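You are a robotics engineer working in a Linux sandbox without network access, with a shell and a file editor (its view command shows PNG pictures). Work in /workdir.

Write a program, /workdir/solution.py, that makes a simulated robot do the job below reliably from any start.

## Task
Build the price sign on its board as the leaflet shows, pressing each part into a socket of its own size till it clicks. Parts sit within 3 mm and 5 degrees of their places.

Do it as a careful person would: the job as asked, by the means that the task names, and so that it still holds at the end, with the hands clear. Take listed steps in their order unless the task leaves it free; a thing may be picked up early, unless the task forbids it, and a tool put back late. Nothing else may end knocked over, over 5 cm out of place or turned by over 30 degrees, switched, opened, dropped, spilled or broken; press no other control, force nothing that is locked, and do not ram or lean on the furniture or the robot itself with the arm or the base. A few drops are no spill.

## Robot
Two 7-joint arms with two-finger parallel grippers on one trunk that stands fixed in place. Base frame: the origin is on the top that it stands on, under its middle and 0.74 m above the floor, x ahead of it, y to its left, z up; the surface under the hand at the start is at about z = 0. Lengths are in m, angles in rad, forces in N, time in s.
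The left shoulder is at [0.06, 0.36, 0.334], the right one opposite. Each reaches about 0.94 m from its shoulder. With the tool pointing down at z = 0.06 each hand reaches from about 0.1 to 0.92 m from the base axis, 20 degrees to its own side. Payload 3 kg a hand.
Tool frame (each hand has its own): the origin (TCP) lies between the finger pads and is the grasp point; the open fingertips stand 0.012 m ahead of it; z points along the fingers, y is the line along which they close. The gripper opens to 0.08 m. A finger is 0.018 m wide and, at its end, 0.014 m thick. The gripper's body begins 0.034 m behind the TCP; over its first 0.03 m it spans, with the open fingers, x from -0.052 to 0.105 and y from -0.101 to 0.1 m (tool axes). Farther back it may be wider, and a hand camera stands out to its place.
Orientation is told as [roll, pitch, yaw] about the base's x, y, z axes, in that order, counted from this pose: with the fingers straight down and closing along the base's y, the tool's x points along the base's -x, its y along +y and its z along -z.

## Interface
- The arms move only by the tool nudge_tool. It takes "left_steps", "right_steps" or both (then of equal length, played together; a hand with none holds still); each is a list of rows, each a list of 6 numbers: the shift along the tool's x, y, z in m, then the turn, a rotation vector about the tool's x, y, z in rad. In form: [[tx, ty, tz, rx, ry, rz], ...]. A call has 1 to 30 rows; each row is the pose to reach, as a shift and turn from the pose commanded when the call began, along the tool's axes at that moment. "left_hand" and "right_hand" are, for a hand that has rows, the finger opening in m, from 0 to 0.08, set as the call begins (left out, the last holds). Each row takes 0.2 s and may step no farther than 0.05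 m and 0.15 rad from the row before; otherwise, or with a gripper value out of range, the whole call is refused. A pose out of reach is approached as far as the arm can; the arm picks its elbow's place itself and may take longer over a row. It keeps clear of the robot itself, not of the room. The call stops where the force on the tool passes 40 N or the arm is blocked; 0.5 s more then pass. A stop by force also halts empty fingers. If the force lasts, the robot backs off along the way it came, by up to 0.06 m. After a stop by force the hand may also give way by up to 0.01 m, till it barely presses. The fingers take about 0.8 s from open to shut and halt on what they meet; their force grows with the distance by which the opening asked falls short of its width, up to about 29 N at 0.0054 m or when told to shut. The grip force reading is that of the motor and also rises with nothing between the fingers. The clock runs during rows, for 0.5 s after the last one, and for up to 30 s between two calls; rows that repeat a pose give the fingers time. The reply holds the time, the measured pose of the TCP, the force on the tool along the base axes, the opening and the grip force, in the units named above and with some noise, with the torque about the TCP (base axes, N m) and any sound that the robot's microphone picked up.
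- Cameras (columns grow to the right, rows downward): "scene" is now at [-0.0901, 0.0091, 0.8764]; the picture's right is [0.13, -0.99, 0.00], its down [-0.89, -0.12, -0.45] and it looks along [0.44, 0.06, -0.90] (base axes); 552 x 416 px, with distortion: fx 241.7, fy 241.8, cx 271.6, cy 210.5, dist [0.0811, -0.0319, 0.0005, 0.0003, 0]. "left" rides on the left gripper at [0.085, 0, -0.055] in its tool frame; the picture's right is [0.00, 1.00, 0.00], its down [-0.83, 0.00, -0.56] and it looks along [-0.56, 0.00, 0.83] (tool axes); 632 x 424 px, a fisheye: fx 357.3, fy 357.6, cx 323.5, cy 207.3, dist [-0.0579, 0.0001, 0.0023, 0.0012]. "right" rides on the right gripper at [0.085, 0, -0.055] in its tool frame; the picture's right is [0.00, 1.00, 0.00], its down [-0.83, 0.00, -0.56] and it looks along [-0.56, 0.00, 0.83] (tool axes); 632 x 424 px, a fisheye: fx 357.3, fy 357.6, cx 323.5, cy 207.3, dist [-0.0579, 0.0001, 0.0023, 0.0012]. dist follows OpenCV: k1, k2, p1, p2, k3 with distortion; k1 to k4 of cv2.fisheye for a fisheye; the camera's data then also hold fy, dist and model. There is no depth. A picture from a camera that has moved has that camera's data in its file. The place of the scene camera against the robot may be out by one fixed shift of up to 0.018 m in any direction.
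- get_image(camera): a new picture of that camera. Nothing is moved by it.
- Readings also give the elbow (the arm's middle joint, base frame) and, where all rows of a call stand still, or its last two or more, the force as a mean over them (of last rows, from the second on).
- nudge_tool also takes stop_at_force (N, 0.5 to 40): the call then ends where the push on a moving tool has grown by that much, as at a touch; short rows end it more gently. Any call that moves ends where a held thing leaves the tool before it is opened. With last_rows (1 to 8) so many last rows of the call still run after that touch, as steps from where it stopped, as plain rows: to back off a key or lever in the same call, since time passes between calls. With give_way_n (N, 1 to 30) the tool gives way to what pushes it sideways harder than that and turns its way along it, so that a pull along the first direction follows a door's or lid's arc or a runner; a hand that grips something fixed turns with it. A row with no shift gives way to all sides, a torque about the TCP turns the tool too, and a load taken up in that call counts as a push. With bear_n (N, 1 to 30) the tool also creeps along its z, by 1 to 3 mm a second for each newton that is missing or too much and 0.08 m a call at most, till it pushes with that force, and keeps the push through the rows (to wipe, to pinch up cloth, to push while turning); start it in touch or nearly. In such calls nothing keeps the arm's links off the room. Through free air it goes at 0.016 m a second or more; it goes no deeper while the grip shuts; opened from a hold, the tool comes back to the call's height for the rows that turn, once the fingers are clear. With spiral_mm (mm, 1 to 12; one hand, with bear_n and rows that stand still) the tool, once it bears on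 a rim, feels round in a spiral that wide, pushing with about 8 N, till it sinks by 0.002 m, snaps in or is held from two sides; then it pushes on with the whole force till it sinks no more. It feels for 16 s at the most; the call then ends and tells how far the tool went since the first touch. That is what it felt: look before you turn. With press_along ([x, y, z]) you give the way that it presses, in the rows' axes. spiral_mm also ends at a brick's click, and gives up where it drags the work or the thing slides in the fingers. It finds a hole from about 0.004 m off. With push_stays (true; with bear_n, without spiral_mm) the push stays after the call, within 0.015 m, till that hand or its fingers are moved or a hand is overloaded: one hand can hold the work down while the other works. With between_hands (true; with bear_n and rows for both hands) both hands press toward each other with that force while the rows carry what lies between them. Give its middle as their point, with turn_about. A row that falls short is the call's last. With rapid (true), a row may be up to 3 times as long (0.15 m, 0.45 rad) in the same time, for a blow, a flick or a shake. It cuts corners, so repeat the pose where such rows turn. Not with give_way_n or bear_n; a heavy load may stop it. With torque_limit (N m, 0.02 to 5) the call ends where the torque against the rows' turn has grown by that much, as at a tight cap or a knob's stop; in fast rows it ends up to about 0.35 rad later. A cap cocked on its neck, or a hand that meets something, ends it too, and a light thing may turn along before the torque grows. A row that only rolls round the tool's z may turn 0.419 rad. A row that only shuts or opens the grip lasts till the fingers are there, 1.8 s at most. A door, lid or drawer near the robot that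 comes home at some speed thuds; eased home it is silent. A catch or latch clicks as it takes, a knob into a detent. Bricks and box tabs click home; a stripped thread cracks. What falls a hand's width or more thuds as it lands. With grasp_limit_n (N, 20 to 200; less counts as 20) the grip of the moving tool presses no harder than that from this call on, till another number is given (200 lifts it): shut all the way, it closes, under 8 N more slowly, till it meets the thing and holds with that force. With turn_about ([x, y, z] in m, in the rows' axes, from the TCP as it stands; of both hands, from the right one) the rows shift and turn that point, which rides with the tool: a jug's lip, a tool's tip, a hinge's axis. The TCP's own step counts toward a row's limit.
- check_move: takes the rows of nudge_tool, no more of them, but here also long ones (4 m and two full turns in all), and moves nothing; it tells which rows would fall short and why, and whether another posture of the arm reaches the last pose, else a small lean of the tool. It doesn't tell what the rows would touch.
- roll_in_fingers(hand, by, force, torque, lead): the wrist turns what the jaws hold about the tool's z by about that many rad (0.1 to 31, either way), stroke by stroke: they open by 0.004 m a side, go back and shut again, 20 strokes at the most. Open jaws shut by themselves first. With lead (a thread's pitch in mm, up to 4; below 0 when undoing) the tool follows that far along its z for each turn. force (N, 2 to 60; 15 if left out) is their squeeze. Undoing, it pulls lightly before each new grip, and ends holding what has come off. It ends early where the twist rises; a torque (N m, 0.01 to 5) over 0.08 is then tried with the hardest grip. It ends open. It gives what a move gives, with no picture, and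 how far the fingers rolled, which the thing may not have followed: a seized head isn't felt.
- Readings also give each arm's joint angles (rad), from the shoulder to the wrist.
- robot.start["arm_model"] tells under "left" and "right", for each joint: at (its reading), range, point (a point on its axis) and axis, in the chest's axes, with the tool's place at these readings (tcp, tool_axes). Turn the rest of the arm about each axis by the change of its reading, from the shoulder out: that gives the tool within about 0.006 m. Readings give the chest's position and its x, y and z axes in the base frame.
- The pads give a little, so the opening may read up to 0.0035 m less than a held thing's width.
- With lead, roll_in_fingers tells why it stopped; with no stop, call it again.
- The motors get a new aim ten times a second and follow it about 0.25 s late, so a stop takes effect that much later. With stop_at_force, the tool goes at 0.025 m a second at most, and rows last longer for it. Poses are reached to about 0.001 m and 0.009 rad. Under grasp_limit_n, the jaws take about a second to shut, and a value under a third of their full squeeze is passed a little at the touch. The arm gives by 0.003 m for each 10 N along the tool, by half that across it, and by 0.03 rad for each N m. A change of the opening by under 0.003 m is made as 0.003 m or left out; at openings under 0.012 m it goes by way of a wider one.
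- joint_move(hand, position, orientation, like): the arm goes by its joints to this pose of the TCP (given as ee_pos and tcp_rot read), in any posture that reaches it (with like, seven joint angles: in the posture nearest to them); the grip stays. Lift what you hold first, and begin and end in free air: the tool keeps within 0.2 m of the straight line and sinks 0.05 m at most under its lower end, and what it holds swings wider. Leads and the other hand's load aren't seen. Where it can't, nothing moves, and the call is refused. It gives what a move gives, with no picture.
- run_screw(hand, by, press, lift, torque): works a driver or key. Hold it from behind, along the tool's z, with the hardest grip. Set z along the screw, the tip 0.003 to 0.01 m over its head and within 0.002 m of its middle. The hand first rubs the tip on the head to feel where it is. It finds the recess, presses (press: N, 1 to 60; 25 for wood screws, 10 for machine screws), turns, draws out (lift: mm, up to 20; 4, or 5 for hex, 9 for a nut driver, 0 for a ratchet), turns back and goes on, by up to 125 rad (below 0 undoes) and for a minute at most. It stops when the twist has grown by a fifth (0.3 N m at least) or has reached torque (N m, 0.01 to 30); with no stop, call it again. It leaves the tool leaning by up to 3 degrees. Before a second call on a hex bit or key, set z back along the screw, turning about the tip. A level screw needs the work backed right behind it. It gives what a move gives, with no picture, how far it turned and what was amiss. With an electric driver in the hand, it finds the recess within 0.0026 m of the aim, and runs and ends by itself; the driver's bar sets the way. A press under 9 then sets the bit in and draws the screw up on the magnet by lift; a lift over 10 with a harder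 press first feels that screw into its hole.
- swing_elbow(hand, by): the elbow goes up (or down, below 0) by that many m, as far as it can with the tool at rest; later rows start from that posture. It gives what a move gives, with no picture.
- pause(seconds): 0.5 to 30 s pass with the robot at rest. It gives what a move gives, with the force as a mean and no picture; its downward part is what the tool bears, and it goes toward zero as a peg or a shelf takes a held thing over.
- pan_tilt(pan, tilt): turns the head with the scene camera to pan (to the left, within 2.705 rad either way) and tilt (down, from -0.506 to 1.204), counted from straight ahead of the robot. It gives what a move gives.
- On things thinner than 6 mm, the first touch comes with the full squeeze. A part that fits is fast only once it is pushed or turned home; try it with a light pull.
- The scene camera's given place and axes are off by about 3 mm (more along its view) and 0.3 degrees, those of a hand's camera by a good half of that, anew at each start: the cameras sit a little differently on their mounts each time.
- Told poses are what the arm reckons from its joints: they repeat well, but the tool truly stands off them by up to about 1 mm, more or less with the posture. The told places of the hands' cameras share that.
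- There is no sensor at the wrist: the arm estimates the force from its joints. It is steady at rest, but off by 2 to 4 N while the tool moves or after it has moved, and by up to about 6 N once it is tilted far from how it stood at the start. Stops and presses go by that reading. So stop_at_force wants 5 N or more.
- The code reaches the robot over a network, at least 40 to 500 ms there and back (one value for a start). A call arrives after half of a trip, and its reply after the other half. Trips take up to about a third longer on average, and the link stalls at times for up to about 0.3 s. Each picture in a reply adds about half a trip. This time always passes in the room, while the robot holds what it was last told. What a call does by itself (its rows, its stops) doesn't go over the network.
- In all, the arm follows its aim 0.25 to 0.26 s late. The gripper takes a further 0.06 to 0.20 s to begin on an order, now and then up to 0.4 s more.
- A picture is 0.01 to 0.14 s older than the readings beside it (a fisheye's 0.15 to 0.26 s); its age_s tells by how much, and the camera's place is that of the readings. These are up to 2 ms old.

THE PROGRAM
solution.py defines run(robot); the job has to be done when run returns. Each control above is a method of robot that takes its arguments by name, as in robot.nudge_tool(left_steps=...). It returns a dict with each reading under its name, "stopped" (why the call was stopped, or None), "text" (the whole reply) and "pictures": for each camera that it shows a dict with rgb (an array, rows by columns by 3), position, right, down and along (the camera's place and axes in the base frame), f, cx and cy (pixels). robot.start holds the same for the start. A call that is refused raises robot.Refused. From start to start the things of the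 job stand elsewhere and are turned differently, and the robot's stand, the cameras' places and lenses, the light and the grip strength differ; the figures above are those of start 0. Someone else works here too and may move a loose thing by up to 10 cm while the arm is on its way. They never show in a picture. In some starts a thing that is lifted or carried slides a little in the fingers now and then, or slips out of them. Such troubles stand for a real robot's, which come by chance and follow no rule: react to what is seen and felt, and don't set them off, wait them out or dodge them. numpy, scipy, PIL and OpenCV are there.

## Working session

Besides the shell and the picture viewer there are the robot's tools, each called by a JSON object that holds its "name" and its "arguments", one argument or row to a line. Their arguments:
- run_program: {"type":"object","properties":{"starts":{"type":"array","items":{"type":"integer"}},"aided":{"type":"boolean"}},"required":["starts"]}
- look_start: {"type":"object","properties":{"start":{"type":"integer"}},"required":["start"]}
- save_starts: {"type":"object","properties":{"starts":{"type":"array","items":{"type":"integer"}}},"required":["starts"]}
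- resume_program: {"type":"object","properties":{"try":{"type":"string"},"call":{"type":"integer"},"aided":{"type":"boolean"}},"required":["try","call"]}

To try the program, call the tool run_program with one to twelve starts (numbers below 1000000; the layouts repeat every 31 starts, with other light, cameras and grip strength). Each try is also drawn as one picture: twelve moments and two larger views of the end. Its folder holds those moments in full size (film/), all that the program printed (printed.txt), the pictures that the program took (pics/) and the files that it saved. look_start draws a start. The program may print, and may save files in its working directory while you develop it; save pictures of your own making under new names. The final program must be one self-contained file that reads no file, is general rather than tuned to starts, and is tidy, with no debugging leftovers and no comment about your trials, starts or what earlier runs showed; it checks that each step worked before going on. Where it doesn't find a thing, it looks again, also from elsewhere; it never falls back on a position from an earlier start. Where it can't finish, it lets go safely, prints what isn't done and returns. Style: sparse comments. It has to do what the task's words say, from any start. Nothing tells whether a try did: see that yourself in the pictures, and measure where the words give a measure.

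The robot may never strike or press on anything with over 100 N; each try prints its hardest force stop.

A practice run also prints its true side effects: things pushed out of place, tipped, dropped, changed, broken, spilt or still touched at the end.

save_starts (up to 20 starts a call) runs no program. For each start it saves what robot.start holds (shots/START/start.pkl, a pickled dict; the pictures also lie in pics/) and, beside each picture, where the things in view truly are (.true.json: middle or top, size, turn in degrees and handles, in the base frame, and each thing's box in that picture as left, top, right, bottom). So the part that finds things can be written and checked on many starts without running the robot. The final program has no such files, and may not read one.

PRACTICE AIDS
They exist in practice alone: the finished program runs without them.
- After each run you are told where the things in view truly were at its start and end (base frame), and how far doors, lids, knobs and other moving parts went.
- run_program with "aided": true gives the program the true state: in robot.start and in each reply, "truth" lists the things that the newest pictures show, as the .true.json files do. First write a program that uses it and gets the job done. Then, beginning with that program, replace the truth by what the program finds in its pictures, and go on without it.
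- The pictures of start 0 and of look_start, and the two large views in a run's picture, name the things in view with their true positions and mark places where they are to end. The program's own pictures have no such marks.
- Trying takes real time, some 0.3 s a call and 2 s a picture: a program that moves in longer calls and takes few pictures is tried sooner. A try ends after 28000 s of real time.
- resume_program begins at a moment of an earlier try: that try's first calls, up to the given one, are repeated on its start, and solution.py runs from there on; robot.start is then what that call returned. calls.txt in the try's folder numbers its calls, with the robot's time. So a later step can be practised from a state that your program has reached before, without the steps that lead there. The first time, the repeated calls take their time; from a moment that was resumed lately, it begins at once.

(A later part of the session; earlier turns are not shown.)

View /workdir/dev/m0.png

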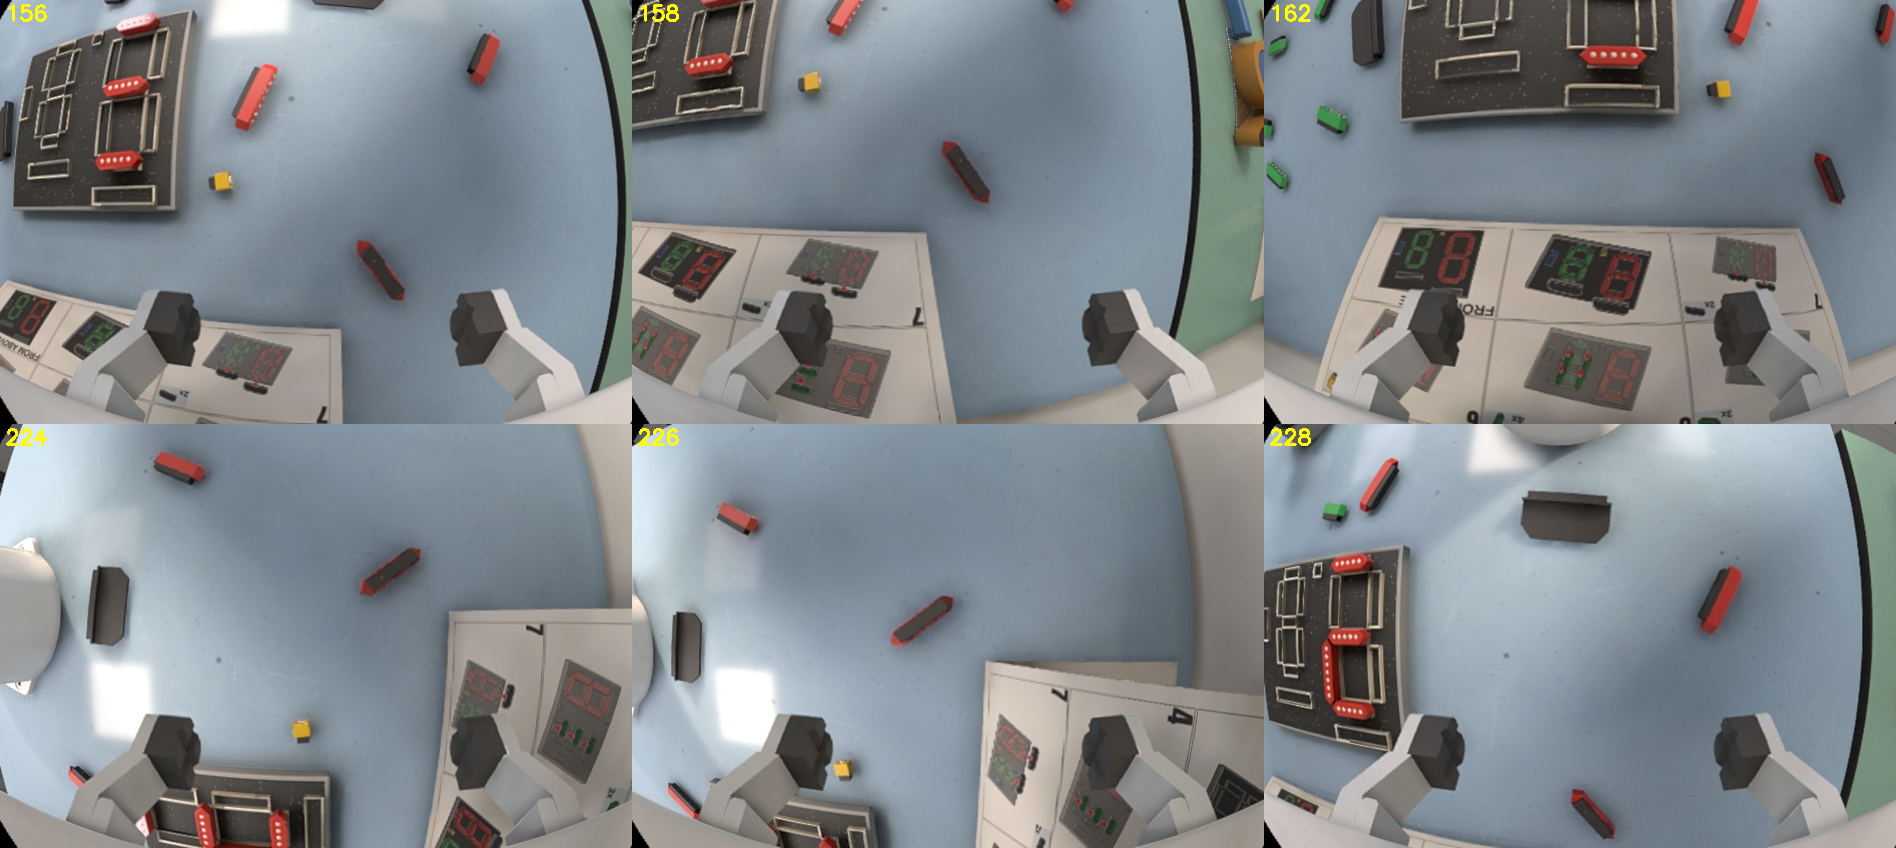

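```bash
cd /workdir && wc -l src/*.py && cat src/a_head.py src/b_shape.py src/c_cam.py src/d_things.py
```

```text
   73 src/a_head.py
   71 src/b_shape.py
  151 src/c_cam.py
  111 src/d_things.py
  199 src/d_vision.py
  157 src/d_world.py
  113 src/e_arm.py
  137 src/f_plan.py
   96 src/f_plan2.py
  144 src/g_hand.py
  618 src/h_job.py
 1870 total
"""Build the price sign: find the parts, turn them upright from hand to hand, press them home."""
import copy
import itertools
from collections import namedtuple

import cv2
import numpy as np
from scipy import ndimage
from scipy.spatial import ConvexHull
from scipy.spatial.distance import cdist
from scipy.spatial.transform import Rotation

MM = 0.001
UP = np.array([0.0, 0.0, 1.0])
DOWN = np.diag([-1.0, 1.0, -1.0])


def unit(v):
    v = np.asarray(v, float)
    return v / (np.linalg.norm(v, axis=-1, keepdims=True) + 1e-12)


def pose(p=(0, 0, 0), R=None):
    T = np.eye(4)
    T[:3, 3] = p
    if R is not None:
        T[:3, :3] = R
    return T


def spin(axis, angle):
    return pose(R=Rotation.from_rotvec(np.eye(3)['xyz'.index(axis)] * angle).as_matrix())


def twist(v):
    return pose(v[:3], Rotation.from_rotvec(v[3:]).as_matrix())


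def untwist(T):
    return np.r_[T[:3, 3], Rotation.from_matrix(T[:3, :3]).as_rotvec()]


def inv(T):
    return pose(-T[:3, :3].T @ T[:3, 3], T[:3, :3].T)


def apply(T, P):
    return np.asarray(P) @ T[:3, :3].T + T[:3, 3]


def shifted(T, v):
    return pose(v) @ T


def nudged(T, step):
    """A level pose moved by x, y and a turn on the spot."""
    return shifted(T, [step[0], step[1], 0]) @ spin('z', step[2])


def aimed(p, z, x):
    z = unit(z)
    x = unit(np.asarray(x, float) - z * np.dot(x, z))
    return pose(p, np.c_[x, np.cross(z, x), z])


def turned(A, B):
    return np.arccos(np.clip(((A[:3, :3] * B[:3, :3]).sum() - 1) / 2, -1, 1))


def apart(A, B):
    return np.linalg.norm(A[:3, 3] - B[:3, 3])


# ---------------------------------------------------------------- shapes

class Solid:
    """A convex piece of one colour."""

    def __init__(self, corners, colour):
        self.V, self.colour = np.array(corners, float), colour
        planes = np.unique(ConvexHull(self.V).equations.round(7) + 0.0, axis=0)
        self.N, self.d = planes[:, :3], planes[:, 3]

    def moved(self, T):
        other = copy.copy(self)
        other.V, other.N = apply(T, self.V), self.N @ T[:3, :3].T
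        other.d = self.d - other.N @ T[:3, 3]
        return other

    def edges(self):
        on = abs(self.V @ self.N.T + self.d) < 1e-6
        for i, j in itertools.combinations(range(len(self.V)), 2):
            faces = np.flatnonzero(on[i] & on[j])
            if len(faces) == 2:
                yield self.V[i], self.V[j], self.N[faces[0]], self.N[faces[1]]

    def depth(self, eye, rays):
        """Distance along each ray to the solid, infinite for a miss."""
        slope = rays @ self.N.T
        t = -(self.N @ eye + self.d) / np.where(slope == 0, 1e-12, slope)
        near, far = np.where(slope < 0, t, 0).max(1), np.where(slope >= 0, t, np.inf).min(1)
        return np.where(near < far, near, np.inf)


def box(x, y, z, colour):
    """Sizes in mm; a single number is a length about zero."""
    spans = [(-s / 2, s / 2) if np.isscalar(s) else s for s in (x, y, z)]
    return Solid(np.array(list(itertools.product(*spans))) * MM, colour)


def prism(outline, axis, span, colour):
    """An outline in the two other axes, drawn out along this one. Sizes in mm."""
    return Solid(np.array([np.insert(np.array(p, float), 'xyz'.index(axis), h) for p in outline for h in span]) * MM, colour)


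class Shape:
    """Solids with points strung along their edges."""

    def __init__(self, solids, step=1.5 * MM, above=-1.0):
        self.solids, rows, colours = solids, [], []
        for s in solids:
            for a, b, n1, n2 in s.edges():
                n = int(np.linalg.norm(b - a) / step)
                if min(a[2], b[2]) > above and s.colour in SIGNAL:
                    rows += [np.r_[a + (b - a) * (i + 1) / (n + 1), unit(b - a), n1, n2] for i in range(n)]
                    colours += [s.colour] * n
        self.P, self.along, self.n1, self.n2 = np.split(np.array(rows), 4, axis=1)
        self.colour, self.V = np.array(colours), np.vstack([s.V for s in solids])

    def at(self, T):
        return [s.moved(T) for s in self.solids]



    def joined(self, placed):
        """This shape with the coloured edges of others, each at its pose."""
        whole = copy.copy(self)
        for shape, T in placed:
            keep = shape.colour != 'black'
            whole.solids = whole.solids + shape.at(T)
            whole.P, whole.colour = np.vstack([whole.P, apply(T, shape.P[keep][::2])]), np.r_[whole.colour, shape.colour[keep][::2]]
            for name in ('along', 'n1', 'n2'):
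                setattr(whole, name, np.vstack([getattr(whole, name), getattr(shape, name)[keep][::2] @ T[:3, :3].T]))
        return whole
# ---------------------------------------------------------------- pictures

class View:
    """A picture with its camera. Colours are taken relative to the table's."""

    def __init__(self, pic, T=None, solids=(), balls=()):
        self.pic, self.rgb = pic, np.asarray(pic['rgb'], np.float32)
        self.size = np.array(self.rgb.shape[1::-1])
        self.T = aimed(pic['position'], pic['along'], pic['right']) if T is None else T
        self.solids, self.balls, self.cache = list(solids), balls, {}
        r, g, b = np.log(cv2.blur(self.rgb, (3, 3))[::4, ::4].reshape(-1, 3).T + 4)
        table = (b - r > 0.14) & (b - r < 0.6) & (abs(g - (r + b) / 2) < 0.12) & (b > 4)
        tint = np.exp(np.median([r[table], g[table], b[table]], axis=1)) if table.mean() > 0.03 else (90, 108, 126)
        self.tinted = self.rgb / np.float32(tint)
        self.even = self.tinted / np.maximum(cv2.blur(self.tinted.mean(2), (61, 61)), 0.4)[..., None]

    @property
    def eye(self):
        return self.T[:3, 3]

    def project(self, P):
        q = (np.asarray(P) - self.eye) @ self.T[:3, :3]
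        c, k = self.pic, self.pic['dist']
        if c['model'] == 'fisheye':
            r = np.hypot(q[..., 0], q[..., 1]) + 1e-12
            t = np.minimum(np.arctan2(r, q[..., 2]), 1.5)
            g = t * np.polyval([k[3], k[2], k[1], k[0], 1], t * t) / r
            x, y = q[..., 0] * g, q[..., 1] * g
        else:
            x, y = (q[..., i] / np.maximum(q[..., 2], 1e-3) for i in (0, 1))
            r2 = np.minimum(x * x + y * y, 2.5)
            g = np.polyval([k[4], k[1], k[0], 1], r2)
            x, y = x * g + 2 * k[2] * x * y + k[3] * (r2 + 2 * x * x), y * g + k[2] * (r2 + 2 * y * y) + 2 * k[3] * x * y
        return np.stack([c['f'] * x + c['cx'], c['fy'] * y + c['cy']], -1)

    def rays(self, uv):
        c = self.pic
        K = np.array([[c['f'], 0, c['cx']], [0, c['fy'], c['cy']], [0, 0, 1]])
        undo = cv2.fisheye.undistortPoints if c['model'] == 'fisheye' else cv2.undistortPoints
        xy = undo(np.array(uv, float).reshape(-1, 1, 2), K, np.array(c['dist'], float))[:, 0]
        return unit(np.c_[xy, np.ones(len(xy))]) @ self.T[:3, :3].T

    def ground(self, uv, z=0.0):
        d = self.rays(uv)
        return self.eye + d * ((z - self.eye[2]) / np.minimum(d[:, 2], -1e-3))[:, None]

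    def holds(self, uv, margin=2):
        return ((uv > margin) & (uv < self.size - 1 - margin)).all(-1)

    def shows(self, P, solids=()):
        """Which of these points lie in the picture, hidden neither by the robot nor by these solids."""
        far, rays = np.linalg.norm(P - self.eye, axis=1), unit(P - self.eye)
        free = self.holds(self.project(P), 6) & (rays @ self.T[:3, 2] > 0.56)
        for ball in self.balls:
            along = np.clip(rays @ (ball[:3] - self.eye), 0, far)
            free &= np.linalg.norm(self.eye + rays * along[:, None] - ball[:3], axis=1) > ball[3]
        free[free] = first_hit(self.solids + list(solids), self.eye, rays[free])[0] > far[free]
        return free

    def signal(self, colour):
        """A picture that is high on things of this colour."""
        if colour not in self.cache:
            source = chroma(self.tinted) if colour == 'blue' else self.even
            self.cache[colour] = cv2.GaussianBlur(source @ np.float32(SIGNAL[colour]), (0, 0), 0.7)
        return self.cache[colour]


SIGNAL = {'red': (0.8, -0.8, 0), 'green': (-0.8, 1.6, -0.8), 'yellow': (0.2, 0.7, -1), 'blue': (-1, -2.5, 3.5),
          'black': (-0.2, -0.5, -0.8), 'white': (0.3, 0.3, 0.3), 'pad': (-0.2, -0.5, -0.8)}


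def chroma(picture):
    return picture / (picture.sum(-1, keepdims=True) + 0.2)


def sample(img, uv):
    return ndimage.map_coordinates(img, [uv[..., 1], uv[..., 0]], order=1, mode='nearest')


def first_hit(solids, eye, rays):
    depth = np.array([np.full(len(rays), 9.0)] + [s.depth(eye, rays) for s in solids])
    return depth.min(0), np.array([''] + [s.colour for s in solids])[depth.argmin(0)]


def outline(view, shape, T, others=()):
    """Edge points where the shape is seen against another colour, their outward normals and signals."""
    eye = apply(inv(T), view.eye)
    look = unit(shape.P - eye)
    keep = (look * shape.n1).sum(1) * (look * shape.n2).sum(1) < 0
    keep &= view.holds(view.project(apply(T, shape.P)), 4) & (abs((look * shape.along).sum(1)) < 0.97)
    P, colour = shape.P[keep], shape.colour[keep]
    out = unit(np.cross(look[keep], shape.along[keep]))
    out *= np.sign((out * (shape.n1 + shape.n2)[keep]).sum(1))[:, None]
    far = np.linalg.norm(P - eye, axis=1)
    solids = shape.solids + [s.moved(inv(T)) for s in others]
    depth, inner = first_hit(solids, eye, unit(P - 0.03 * MM * out - eye))
    behind, outer = first_hit(solids, eye, unit(P + out * far[:, None] / 250 - eye))
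    ok = (depth > far - MM) & (inner == colour) & (outer != colour)
    ok &= ~np.isin(outer, ('hand', 'pad', 'metal')) | (behind > far + 5 * MM)
    ok &= ~((colour == 'black') & np.isin(outer, ('pad', 'board')))
    P, out, colour, outer = P[ok], out[ok], colour[ok], outer[ok]
    uv = view.project(apply(T, P))
    along = unit(view.project(apply(T, P + 0.1 * MM * shape.along[keep][ok])) - uv)
    normal = along[:, ::-1] * [1, -1]
    normal *= np.sign((normal * (view.project(apply(T, P + 0.1 * MM * out)) - uv)).sum(1))[:, None]
    flip = (colour == 'black') & np.isin(outer, ('red', 'green', 'yellow'))
    normal[flip] *= -1
    return P, normal, np.where(flip, outer, colour)


def find_edges(view, uv, normal, colour, reach):
    """Offset along each normal of the nearest strong fall in that colour's signal, and its steepness."""
    s = np.arange(-reach - 1.5, reach + 1.6, 0.5)
    profile = np.zeros((len(uv), len(s)))
    for c in set(colour):
        m = colour == c
        profile[m] = sample(view.signal(c), uv[m, None] + s[:, None] * normal[m, None])
    fall, s = (profile[:, :-4] - profile[:, 4:]) / 2, s[2:-2]
    peak = (fall[:, 1:-1] >= fall[:, :-2]) & (fall[:, 1:-1] >= fall[:, 2:])
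    score = fall[:, 1:-1] * peak * np.exp(-0.5 * (s[1:-1] / reach) ** 2)
    i, k = np.arange(len(uv)), score.argmax(1) + 1
    a, b, c = fall[i, k - 1], fall[i, k], fall[i, k + 1]
    return s[k] + 0.25 * np.clip((a - c) / np.minimum(a - 2 * b + c, -1e-9), -1, 1), np.where(score.max(1) > 0, b, 0)


Fit = namedtuple('Fit', 'T score count spread')


def fit(view, shape, T, sigma, others=(), reaches=(8, 5, 3, 2, 2), frame=None):
    """Pull the shape's outline onto the picture's edges. Sigma limits the six motions about the frame's axes."""
    frame = T if frame is None else frame
    sigma, x, local = np.maximum(sigma, 1e-7), np.zeros(6), inv(frame) @ T
    for reach in reaches:
        P, normal, colour = outline(view, shape, T, others)
        if len(P) < 12:
            return Fit(T, 0.0, len(P), sigma)
        uv = view.project(apply(T, P))
        offset, steep = find_edges(view, uv, normal, colour, reach)
        J = np.stack([((view.project(apply(frame @ twist(x + e) @ local, P)) - uv) * normal).sum(1) / 1e-5
                      for e in np.eye(6) * 1e-5], 1)
        trust, step = np.clip(steep / 0.04, 0, 1) ** 2, np.zeros(6)
        for scale in (reach, reach / 2, reach / 3, reach / 4):
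            w = trust / (1 + ((offset - J @ step) / scale) ** 2) ** 2
            H = J.T @ (J * w[:, None]) + np.diag(sigma ** -2.0)
            step = np.linalg.solve(H, J.T @ (w * offset) - x / sigma ** 2)
        x = x + step
        T = frame @ twist(x) @ local
    score = np.mean(trust * np.exp(-0.5 * (offset - J @ step) ** 2))
    return Fit(T, score, len(P), np.sqrt(np.diag(np.linalg.inv(H))))




# ---------------------------------------------------------------- the job's things
# A part's frame: origin under its black foot, x along its length, z up as it sits in its socket.

LYING, UPRIGHT, UPTURNED = range(3)
FOOT, RIM, BOARD = 6 * MM, 24 * MM, np.array([240, 195]) * MM


class Kind:
    def __init__(self, name, colour, size, foot, sockets, solids, waist=None):
        self.name, self.colour = name, colour
        self.length, self.width, self.height = np.array(size) * MM
        self.foot, self.finned = np.array(foot) * MM, waist is not None
        self.waist = waist * MM if self.finned else self.width
        self.shape = Shape([box(*foot, (0, 6), 'black')] + solids, MM)
        self.sockets = [pose([x * MM, y * MM, -FOOT]) @ spin('z', np.radians(a)) for x, y, a in sockets]
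        self.middle = np.array([0, 0, self.height / 2])
        self.turns = [spin('z', a) for a in np.arange(0, 6, np.pi / 2 if size[0] == size[1] else np.pi)]
        lean = np.arctan2(self.width - self.waist, 2 * (self.height - 8.5 * MM))
        self.rests = [self.resting(spin('x', a)) for a in (np.pi / 2 + lean, 0, np.pi)[:2 if lean else 3]]
        self.blunt = len(self.shape.V) == 8 * len(self.shape.solids)

    def resting(self, T):
        """The same attitude, with the part on the ground and the middle of its main piece over the origin."""
        x, y, _ = apply(T, max(self.shape.solids, key=lambda s: np.ptp(s.V[:, 2])).V).mean(0)
        return shifted(T, [-x, -y, -apply(T, self.shape.V)[:, 2].min()])

    def attitude(self, T):
        return int(np.argmax([max(rest[2, :3] @ (T @ turn)[2, :3] for turn in self.turns) for rest in self.rests]))

    def put(self, T):
        """The pose at rest on the table that is nearest to this one."""
        rest = self.rests[self.attitude(T)]
        T = max((T @ turn for turn in self.turns), key=lambda S: rest[2, :3] @ S[2, :3])
        return aimed(apply(T, inv(rest)[:3, 3]) * [1, 1, 0], UP, T[:3, 0]) @ rest

    def like(self, T, other):
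        """Of the poses that look the same as T, the one nearest to the other."""
        return min((T @ turn for turn in self.turns), key=lambda S: turned(S, other))


def bar(name, colour, length, width, sockets):
    a, b = length / 2, width / 2
    head = prism([(a, 0), (a - b, b), (b - a, b), (-a, 0), (b - a, -b), (a - b, -b)], 'z', (6, 18), colour)
    return Kind(name, colour, (length, width, 18), (length - width - 2, width - 3), sockets, [head])


def digit(x, y, across, up):
    return ([(x, y + k * up, 0) for k in (-1, 0, 1)],
            [(x + i * across / 2, y + j * up / 2, 90) for i in (-1, 1) for j in (-1, 1)])


LARGE, SMALL = digit(-66, -14, 54, 68), digit(42, -29, 44, 54)
FIN = prism([(-38, 8.5), (-38, 30), (-28, 42), (28, 42), (38, 30), (38, 8.5)], 'y', (-2, 2), 'black')
# In the leaflet's order; sockets in mm and degrees from the board's middle.
KINDS = [bar('short red bar', 'red', 50, 14, LARGE[0]),
         bar('long red bar', 'red', 64, 14, LARGE[1]),
         bar('short green bar', 'green', 40, 12, SMALL[0]),
         bar('long green bar', 'green', 50, 12, SMALL[1]),
         Kind('blue driver', 'blue', (44, 18, 22), (36, 14), [(101, -27, 90)],
              [box(44, 18, (6, 20), 'blue'), box(32, 12.5, (20, 22), 'metal')]),
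         Kind('yellow dot', 'yellow', (14, 14, 18), (10, 10), [(-8, -82, 0)], [box(14, 14, (6, 18), 'yellow')]),
         Kind('visor', 'black', (76, 16, 42), (68, 12), [(-66, 84, 0), (42, 55, 0)],
              [box(76, 16, (6, 8.5), 'black'), FIN], waist=4)]


def rim_walls(kind, socket):
    for turn, (a, b) in zip(range(4), itertools.cycle([kind.foot / MM / 2 + 0.3, kind.foot[::-1] / MM / 2 + 0.3])):
        wall = prism([(a, 0), (a + 2, 0), (a + 2, 6), (a + 1.2, 6), (a, 4.8)], 'y', (-b - 2, b + 2), 'white')
        yield wall.moved(socket @ spin('z', turn * np.pi / 2))


# The board's frame lies at the top of its rims.
PLATE = box(*BOARD / MM, (-24, -6), 'board')
HANDLE = KINDS[3].sockets[1]
RIMS = [wall for kind in KINDS for socket in kind.sockets for wall in rim_walls(kind, socket)]

OCTAGON = np.array([(np.cos(a), np.sin(a)) for a in (np.arange(8) + 0.5) * np.pi / 4]) / np.cos(np.pi / 8)
MAST = [prism(OCTAGON * 51, 'z', (0, 66), 'hand'), box((-110, 74), 56, (84, 108), 'hand'),
        prism(OCTAGON * 17, 'z', (0, 900), 'hand').moved(pose([0, 0, 0.1]) @ spin('y', -0.24))]
CIRCLE = np.array([(np.cos(a), np.sin(a)) for a in np.arange(16) * np.pi / 8])
# Each arm's foot with its flange, and above it the room that the robot keeps its hands out of.
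ARM_FEET = [solid.moved(pose([0.06, 0.36 * s, 0])) for s in (-1, 1) for solid in (
    prism(CIRCLE * 76, 'z', (0, 80), 'hand'), prism([(-150, -75), (15, -94), (40, -65), (40, 65), (15, 94), (-150, 75)], 'z', (0, 20), 'hand'),
    prism(CIRCLE * 93 - [0, 5 * s], 'z', (48, 130), 'hand'))]
# The leaflet's frame lies in the middle of its lower edge, x pointing to its back.
STAND = [(-2, 0), (146, 266), (195, 266), (195, 0)]
SURROUNDS = [box((208, 900), 4000, (0, 2000), 'white'), box(1600, (720, 2000), (0, 100), 'white'),
             box(1600, (-2000, -720), (0, 100), 'white')]
UNSEEN = [box((330, 900), 4000, (0, 280), 'white'), box((-50, 900), 4000, (0, 120), 'white'),
          box((745, 900), 4000, (0, 2000), 'white')]

LENS = aimed([0.085, 0, -0.055], [-0.085, 0, 0.125], [0, 1, 0])
PAD_OUTLINE = np.array([(-9.25, -4.6), (10.0, -4.6), (9.85, 9.27), (-8, 9.27)])
OPEN_PADS = Shape([prism(PAD_OUTLINE * k, 'y', (s * a, s * b), colour) for s in (-1, 1)
                   for k, a, b, colour in ((1, 42.45, 48.65, 'pad'), (1.01, 39.95, 42.95, 'hand'))], 0.7 * MM)
PALM = [prism([(-24, -34), (24, -34), (32, -55), (32, -100), (-32, -100), (-32, -55)], 'y', (-101, 101), 'hand'),
        box((-52, -32), 28, (-66, -46), 'pad')]
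STALK = [prism([(92, -38), (106, -59), (84, -74), (70, -53)], 'y', (-16, 16), 'pad'),
         prism([(30, -92), (30, -80), (76, -58), (80, -70)], 'y', (-7, 7), 'pad')]


def fingers(opening):
    out = []
    for s in (-1, 1):
        for yz, x, colour in (([(0, -4.6), (8.7, -4.6), (8.7, 12), (0, 12)], 9, 'pad'),
                              ([(8.7, -4.6), (15, -4.6), (13.5, 12), (8.7, 12)], 9, 'hand'),
                              ([(6, -4.6), (15, -4.6), (26, -22), (26, -34), (10, -34)], 10.5, 'hand')):
            out.append(prism([(s * (opening / MM / 2 + y), z) for y, z in yz], 'x', (-x, x), colour))
    return out
```

```bash
cd /workdir && cat src/d_vision.py src/d_world.py
```

```text
# ---------------------------------------------------------------- finding things

Part = namedtuple('Part', 'kind T score')


def middle(part):
    return apply(part.T, part.kind.middle)


def distance(a, b):
    return np.linalg.norm((a - b)[:2])


def disc(n):
    return cv2.getStructuringElement(cv2.MORPH_ELLIPSE, (n, n))


def chart(low, high, step, z):
    x, y = (np.arange(a, b, step) for a, b in zip(low, high))
    return np.stack(np.broadcast_arrays(x[:, None], y, z), -1)


def overhead(view, P, solids=()):
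    """The picture laid onto a grid of points, and where it shows them."""
    uv = np.float32(view.project(P))
    coarse = P[2::5, 2::5]
    shown = cv2.erode(np.uint8(view.shows(coarse.reshape(-1, 3), solids).reshape(coarse.shape[:2])), np.ones((3, 3)))
    return (cv2.remap(view.tinted, uv[..., 0], uv[..., 1], cv2.INTER_LINEAR),
            cv2.resize(shown, P.shape[1::-1], interpolation=cv2.INTER_NEAREST) > 0)


def mosaic(views, P):
    """Each point's colour from the view that sees it most steeply."""
    picture, best = np.ones(P.shape, np.float32), np.zeros(P.shape[:2])
    for view in views:
        colours, shown = overhead(view, P, MAST)
        steep = shown * unit(view.eye - P)[..., 2]
        picture[steep > best], best = colours[steep > best], np.maximum(best, steep)
    return picture, best > 0


def match(picture, P, pattern, radius, angle):
    """At each place, the picture's mean in a turned pattern's first area less that in its second, if it has one."""
    step = P[1, 0, 0] - P[0, 0, 0]
    n = int(radius / step)
    G = apply(spin('z', -angle), chart([-n * step] * 2, [(n + 0.5) * step] * 2, step, 0.0))
    weights = sum(sign * area / area.sum() for sign, area in zip((1, -1), pattern(G)))
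    picture = cv2.copyMakeBorder(np.float32(picture), n, n, n, n, cv2.BORDER_REPLICATE)
    return cv2.matchTemplate(picture, np.float32(weights), cv2.TM_CCORR)


def peak(score, P, angle):
    return score.max(), pose(P[np.unravel_index(score.argmax(), score.shape)]) @ spin('z', angle)


def beyond(P, size):
    return (abs(P[..., :2]) - np.asarray(size) / 2).max(-1)


def board_guesses(views, P):
    """Poses at which a dark plate with pale rims is seen, the best first."""
    picture, _ = mosaic(views, P)
    dark = np.clip(0.62 - cv2.erode(picture[..., 2], disc(5)), -0.2, 0.2)
    light = np.log(cv2.GaussianBlur(picture.max(2), (0, 0), 0.8) + 0.1)
    ridges = np.clip(light - cv2.blur(light, (7, 7)), -0.2, 0.4)

    def plate(G):
        out = beyond(G, BOARD)
        return (out < 0) * (1 + 2 * (out > -0.015)), (out > 0.004) & (out < 0.02)

    def rims(G):
        off = np.min([abs(beyond(apply(inv(S), G), kind.foot) - 1.3 * MM) for kind in KINDS for S in kind.sockets], axis=0)
        return off < 2 * MM, (off > 2 * MM) & (off < 8 * MM)

    found = [peak(match(dark, P, plate, 0.18, a) + match(ridges, P, rims, 0.18, a), P, a) for a in np.arange(0, 6.28, 0.05)]
    return [T for _, T in sorted(found, key=lambda f: -f[0])]


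def paper(views, P):
    """How much each point looks like paper rather than the blue table, and where any view shows it."""
    picture, shown = mosaic(views, P)
    pale = np.clip(np.log((picture[..., 0] + 0.05) / (picture[..., 2] + 0.05)) / 0.2, 0, 1)
    return pale * (picture[..., 0] > 0.45) * (chroma(picture).max(2) < 0.42) * shown, shown


def find_leaflet(views, P, board):
    """The middle of the lower edge of the leaflet that stands behind the board, after its score."""
    def edge(G):
        strip = beyond(G - [0.008, 0, 0], (0.016, 0.432)) < 0
        return strip, ~strip & (beyond(G, (0.032, 0.52)) < 0)

    pale, near = paper(views, P)[0], (abs(P[..., 1] - board[1, 3]) < 0.35) & (P[..., 0] > board[0, 3])
    return max((peak(match(pale, P, edge, 0.27, a) * near, P, a) for a in np.arange(-0.3, 0.3, 0.012)), key=lambda f: f[0])


def find_stands(views, leaflet):
    """Solids for the leaflet and for whatever else stands in line with it."""
    G = chart([0.002, -0.9], [0.021, 0.9], 2 * MM, 0.0)
    pale, shown = paper(views, apply(leaflet, G))
    table = ndimage.median_filter(paper(views, apply(leaflet, G - [0.06, 0, 0]))[0].mean(0), 75)
    y = G[0, :, 1]
    taken = (pale.mean(0) > 0.5 + 0.45 * table) | ~shown.all(0) | (abs(y) > 0.64) | (abs(y) < 0.21)
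    taken = ndimage.binary_closing(ndimage.binary_opening(taken, np.ones(12)), np.ones(25))
    return [prism(STAND, 'y', (y[run][0] / MM - 4, y[run][-1] / MM + 4), 'white').moved(leaflet)
            for run, in ndimage.find_objects(ndimage.label(taken)[0])]


def colour_masks(picture):
    r, g, b = np.moveaxis(chroma(picture), -1, 0)
    masks = {'red': (r > 0.46) & (g < 0.255), 'yellow': (b < 0.17) & (g > 0.28) & (r > 0.39),
             'green': (g > 0.385) & (r < 0.33), 'blue': (b - r > 0.04) & (b - g > 0.035)}
    masks = {c: cv2.morphologyEx(np.uint8(m), cv2.MORPH_CLOSE, disc(9 if c == 'blue' else 5)) for c, m in masks.items()}
    for border in cv2.findContours(masks['blue'], cv2.RETR_EXTERNAL, cv2.CHAIN_APPROX_SIMPLE)[0]:
        cv2.fillConvexPoly(masks['blue'], cv2.convexHull(border), 1)
    masks = {c: m > 0 for c, m in masks.items()}
    blue = picture[..., 2]
    around = cv2.morphologyEx(cv2.medianBlur(np.minimum(blue, 1.2), 5), cv2.MORPH_CLOSE, np.ones((65, 65)))
    return {**masks, 'black': (blue < 0.58 * around) & ~np.any(list(masks.values()), axis=0)}


class Blobs:
    """What stands out from the table in one view, on a chart with a pixel for each millimetre."""

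    def __init__(self, view, centre, radius, solids, floor=0.0):
        self.view, self.floor = view, floor
        self.P = chart(centre[:2] - radius - 0.06, centre[:2] + radius + 0.06, MM, floor + 0.009)
        picture, self.shown = overhead(view, self.P, solids)
        self.masks = colour_masks(cv2.GaussianBlur(picture, (0, 0), 0.8))
        self.near = np.linalg.norm(self.P[..., :2] - centre[:2], axis=2) < radius

    def __iter__(self):
        """Each blob's colour and points, and whether it is seen whole."""
        for colour, mask in self.masks.items():
            mask = mask & self.shown if colour == 'black' else mask
            n, labels, _, middles = cv2.connectedComponentsWithStats(
                cv2.morphologyEx(np.uint8(mask), cv2.MORPH_OPEN, disc(15 if colour == 'black' else 5)))
            cut = set(labels[cv2.erode(np.uint8(self.shown), disc(5), borderValue=0) == 0])
            for i in range(1, n):
                own = labels == i
                if self.near[int(middles[i, 1]), int(middles[i, 0])] and own.sum() > 70 and self.shown[own].mean() > 0.3:
                    yield colour, self.P[own], i not in cut

    def overlap(self, kind, T):
        """How well the part's own colours cover what is seen about it."""
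        P = self.P[::2, ::2]
        reach = (np.linalg.norm(P[..., :2] - apply(T, kind.middle)[:2], axis=2) < kind.length / 2 + 0.03) & self.shown[::2, ::2]
        colours = first_hit(kind.shape.at(T), self.view.eye, unit(P[reach] - self.view.eye))[1]
        main, black = (self.masks[c][::2, ::2][reach] for c in (kind.colour, 'black'))
        agree = (black & (colours == 'black')) | (main & (colours != 'black') & (colours != ''))
        close = cdist(P[reach], P[reach][colours != '']).min(1, initial=1) < 6 * MM
        return agree.sum() / (((main & close) | (colours != '')).sum() + 1)

    def centred(self, kind, T, points):
        """The pose, shifted so that the part's colour is seen where these points are."""
        V = np.vstack([s.V for s in kind.shape.solids if s.colour == kind.colour])
        for _ in range(2):
            seen = self.view.ground(self.view.project(apply(T, V)), points[0, 2])
            m = cv2.moments(cv2.convexHull(np.float32(seen[:, :2] / MM)))
            T = shifted(T, [*(points.mean(0)[:2] - np.array([m['m10'], m['m01']]) / m['m00'] * MM), 0])
        return T

    def identify(self, colour, points, known):
        """The part that explains a blob best; it may be one of the known."""
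        spread, axes = np.linalg.eigh(np.cov(points[:, :2].T))
        start = pose([*points.mean(0)[:2], self.floor]) @ spin('z', np.arctan2(axes[1, 1], axes[0, 1]))
        pixel = np.linalg.norm(points.mean(0) - self.view.eye) / self.view.pic['f']
        reaches = np.maximum(np.array([4, 2.5, 1.5]) * MM / pixel, 2)
        guesses = [(p.kind, settle(self.view, p.kind, p.kind.put(p.T), reaches)) for p in known
                   if p.kind.colour == colour and distance(middle(p), points.mean(0)) < 0.03]
        for kind in KINDS:
            if kind.colour != colour or abs(np.sqrt(12 * spread[1]) - kind.length) > 0.025:
                continue
            turns = np.arange(0, 6.2, np.pi / 6 if len(kind.turns) == 4 else np.pi)
            for rest in kind.rests:
                for turn in turns if rest is kind.rests[0] else turns[:len(turns) // len(kind.turns)]:
                    T = self.centred(kind, start @ spin('z', turn) @ rest, points)
                    guesses.append((kind, settle(self.view, kind, T, reaches)))
        guesses = [(kind, settle(self.view, kind, f.T, (3, 2))) for kind, f in sorted(guesses, key=lambda g: -g[1].score)[:4]]
        return max((Part(kind, f.T, f.score * self.overlap(kind, f.T)) for kind, f in guesses), key=lambda p: p.score, default=None)


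def settle(view, kind, T, reaches):
    """Fit a part that rests on a level surface."""
    return fit(view, kind.shape, T, [4 * MM, 4 * MM, 0, 0, 0, 0.15], view.solids, reaches, pose(apply(T, kind.middle)))


def locate(view, kind, T, hand, sigma, others=()):
    """Fit a part in a hand's fingers, where it may have slid or swung."""
    others = view.solids + list(others)
    best = fit(view, kind.shape, T, sigma, others, frame=hand)
    if best.score < 0.75:
        for x, z, swing in itertools.product((0, -0.005, 0.005), (0, -0.004, 0.004), (0, -0.25, 0.25)):
            start = hand @ twist([x, 0, z, 0, swing, 0]) @ inv(hand) @ T
            f = fit(view, kind.shape, start, sigma * np.array([2, 1, 2, 1, 3, 1]), others, (12, 8, 5, 3, 2, 2), hand)
            if f.score > best.score + 0.05 and f.count > 0.5 * best.count:
                best = f
    return best


# ---------------------------------------------------------------- what is known of the table

class Bench:
    def __init__(self):
        self.board, self.leaflet, self.stands = None, None, []
        self.loose, self.strays, self.seated = [], [], []
        self.rims = Shape(RIMS, 2 * MM, above=-3 * MM)
        self.shape = self.rims

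    def seat(self, kind, socket):
        self.seated.append((kind, socket))
        self.shape = self.rims.joined([(k.shape, S) for k, S in self.seated])

    def free_sockets(self, kind):
        return [S for S in kind.sockets if not any(S is other for _, other in self.seated)]

    def on_board(self, p, margin=0.0):
        return beyond(apply(inv(self.board), p), BOARD) < margin

    def furniture(self):
        if self.leaflet is None:
            return MAST + ARM_FEET + UNSEEN
        return MAST + ARM_FEET + self.stands + [s.moved(pose(self.leaflet[:3, 3])) for s in SURROUNDS]

    def things(self, without=None):
        out = self.furniture() + self.strays + [s for p in self.loose if p is not without for s in p.kind.shape.at(p.T)]
        if self.leaflet is not None:
            out += [PLATE.moved(self.board)] + [s for k, S in self.seated for s in k.shape.at(self.board @ S)[1:]]
            out += [box(*k.foot / MM + 5, (0, 6), 'white').moved(self.board @ S) for k in KINDS for S in k.sockets]
        return out

    def clutter(self, without=None, give=0.0):
        return Clutter(self.things(without), give=give)

    def low_things(self, without=None):
        return Clutter([s for s in self.things(without) if s.V[:, 2].min() < 0.02], floor=-1.0)

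    def airspace(self):
        """The clutter for long moves, which pass over all low things, known or not."""
        out = [s for s in self.things() if s.V[:, 2].max() > 0.04] + [box(4000, 4000, (0, 28), 'white')]
        return Clutter(out + ([] if self.leaflet is None else [box(*BOARD / MM, (-24, 14), 'white').moved(self.board)]))

    def fit_board(self, view, T, others=(), slack=4 * MM, reaches=(10, 6, 4, 2, 2)):
        return fit(view, self.shape, T, [slack, slack, slack / 2, slack * 2, slack * 2, slack * 8], view.solids + list(others), reaches)

    def find_board(self, views, P):
        """Search these views for the board; tells whether it was found."""
        best = Fit(None, 0.6, 0, None)
        for guess in board_guesses(views, P)[:3]:
            for view in sorted(views, key=lambda v: distance(v.eye, guess[:3, 3]))[:3]:
                for T in (guess, guess @ spin('z', np.pi)):
                    f = self.fit_board(view, T, reaches=(6, 4, 3, 2, 2))
                    best = f if f.score > best.score and f.count > 250 else best
        if best.T is not None:
            self.board = aimed([*best.T[:2, 3], RIM], UP, best.T[:3, 0])
        return best.T is not None

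    def note(self, view, centre, radius):
        """Bring the list of loose parts up to date about this point. Returns those seen."""
        hidden = MAST + self.stands + [box(*BOARD / MM + 2, (-24, 0), 'white').moved(self.board)]
        blobs = Blobs(view, centre, radius, hidden)
        close = np.linalg.norm(view.eye - centre) < 0.33
        found = [(colour, points, blobs.identify(colour, points, self.loose)) for colour, points, _ in blobs]
        seen = [p for _, _, p in found if p is not None and p.score > 0.35 and self.is_ours(middle(p))]

        def in_sight(P):
            return distance(P.mean(0), centre) < radius - 0.01 and view.shows(P, hidden).all()

        def gone(old):
            there = any(c == old.kind.colour and distance(P.mean(0), middle(old)) < 0.02 for c, P, _ in found)
            return not there and in_sight(apply(old.T, old.kind.shape.V))

        self.loose = [old for old in self.loose if not gone(old)]
        for new in seen:
            self.add(new, 0.25 * close)
        if view.eye[2] > 0.2:
            odd = [P for colour, P, p in found if len(P) > (400 if colour == 'black' else 100)]
            self.strays = [s for s in self.strays if not in_sight(s.V * [1, 1, 0])] + [heap(P) for P in odd]
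        self.strays = [s for s in self.strays if all(distance(s.V.mean(0), middle(p)) > p.kind.length / 2 + 0.015 for p in self.loose)]
        return seen

    def find_askew(self, view, kind):
        """A part of this kind that no known thing accounts for, such as one that fell on the board, or None."""
        known = [s for k, S in self.seated for s in k.shape.at(self.board @ S)] + [PLATE.moved(self.board)]
        known += [s for p in self.loose if p.score > 0.5 for s in p.kind.shape.at(p.T)]
        centre = view.ground([view.size / 2])[0, :2]
        P = chart(centre - 0.19, centre + 0.19, 1.5 * MM, 0.03)
        picture, shown = overhead(view, P, MAST + self.stands)
        seen = (picture.max(2) < 0.6 if kind.finned else colour_masks(picture)[kind.colour]) & shown
        rims = [s.moved(self.board) for s in RIMS] if kind.finned else []
        own = np.zeros_like(seen)
        own[seen] = np.isin(first_hit(known + rims, view.eye, unit(P[seen] - view.eye))[1], [kind.colour] + ['board'] * kind.finned)
        odd = seen & (cv2.dilate(np.uint8(own), disc(1 if kind.finned else 5)) == 0)
        size = (kind.length - 0.004, kind.height if kind.finned else kind.waist - 0.002)

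        def footprint(G):
            return [beyond(G, size) < 0]

        found = []
        for angle in np.arange(0, np.pi, 0.1):
            covered, new = (match(mask, P, footprint, kind.length * 0.6, angle) for mask in (seen, odd))
            found.append(peak((covered + new) * (covered > 0.8) * (new > (0.08 if kind.finned else 0.3)), P, angle))
        score, T = max(found, key=lambda f: f[0])
        if score == 0 or not self.is_ours(T[:3, 3]):
            return None
        return self.lay(view, kind, T, known + [s.moved(self.board) for s in RIMS])

    @staticmethod
    def lay(view, kind, seen, below):
        """The part whose top is seen at this pose, as it would rest on the solids below it."""
        along, T = np.linspace(-0.45, 0.45, 15) * kind.length, seen
        for _ in range(2):
            grid = apply(T, [(x, y, 0) for x in along for y in (-0.004, 0, 0.004)]) * [1, 1, 0]
            ground = np.maximum(9 - first_hit(below, grid.mean(0) + 9 * UP, unit(grid - grid.mean(0) - 9 * UP))[0], 0).reshape(-1, 3).max(1)
            slope = min(np.linspace(-0.8, 0.8, 33), key=lambda k: (ground - k * along).max() + 0.001 * abs(k))
            base = (ground - slope * along).max()
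            top = view.ground(view.project(seen[:3, 3]), base + 0.7 * kind.width)[0]
            T = pose([*top[:2], base], seen[:3, :3])
        guesses = [T @ spin('y', -np.arctan(slope)) @ spin('z', half) @ kind.rests[LYING] for half in (0, np.pi)]
        if kind.finned:
            return Part(kind, guesses[0], 0.0)
        sigma = [3 * MM, 3 * MM, 3 * MM, 0.3, 0.15, 0.1]
        fits = [fit(view, kind.shape, G, sigma, view.solids + below, frame=pose(apply(G, kind.middle), seen[:3, :3])) for G in guesses]
        best = max(fits, key=lambda f: f.score)
        return Part(kind, best.T if best.score > 0.5 else guesses[0], 0.0)

    def behind(self, eye, P):
        """The share of these points that an eye sees against the dark board."""
        return np.isfinite(box(*BOARD / MM + 20, (-24, 12), 'board').moved(self.board).depth(eye, unit(P - eye))).mean()

    def is_ours(self, p, margin=0.0):
        return abs(p[1] - self.leaflet[1, 3]) < 0.585 - margin and p[0] < self.leaflet[0, 3] + 0.25

    def add(self, new, bonus=1.0):
        reach = max(0.02, 0.45 * new.kind.length * new.kind.finned)
        same = [old for old in self.loose if distance(middle(old), middle(new)) < (reach if old.kind.colour == new.kind.colour else 0.01)]
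        if all(new.score + bonus >= old.score for old in same):
            self.forget(*same)
            self.loose.append(new)

    def forget(self, *parts):
        self.loose = [old for old in self.loose if not any(old is p for p in parts)]

    def stock(self, kind):
        """The likeliest loose parts of a kind, as many as are still wanted."""
        return sorted((p for p in self.loose if p.kind is kind), key=lambda p: -p.score)[:len(self.free_sockets(kind))]

    def lacks(self, kind):
        return len(self.stock(kind)) < len(self.free_sockets(kind))


def heap(points):
    """A low box about points that show something unknown."""
    corners = cv2.boxPoints(cv2.minAreaRect(np.float32(points[:, :2] / MM)))
    return prism(corners.round(1).astype(float), 'z', (0, 30), 'white')
```

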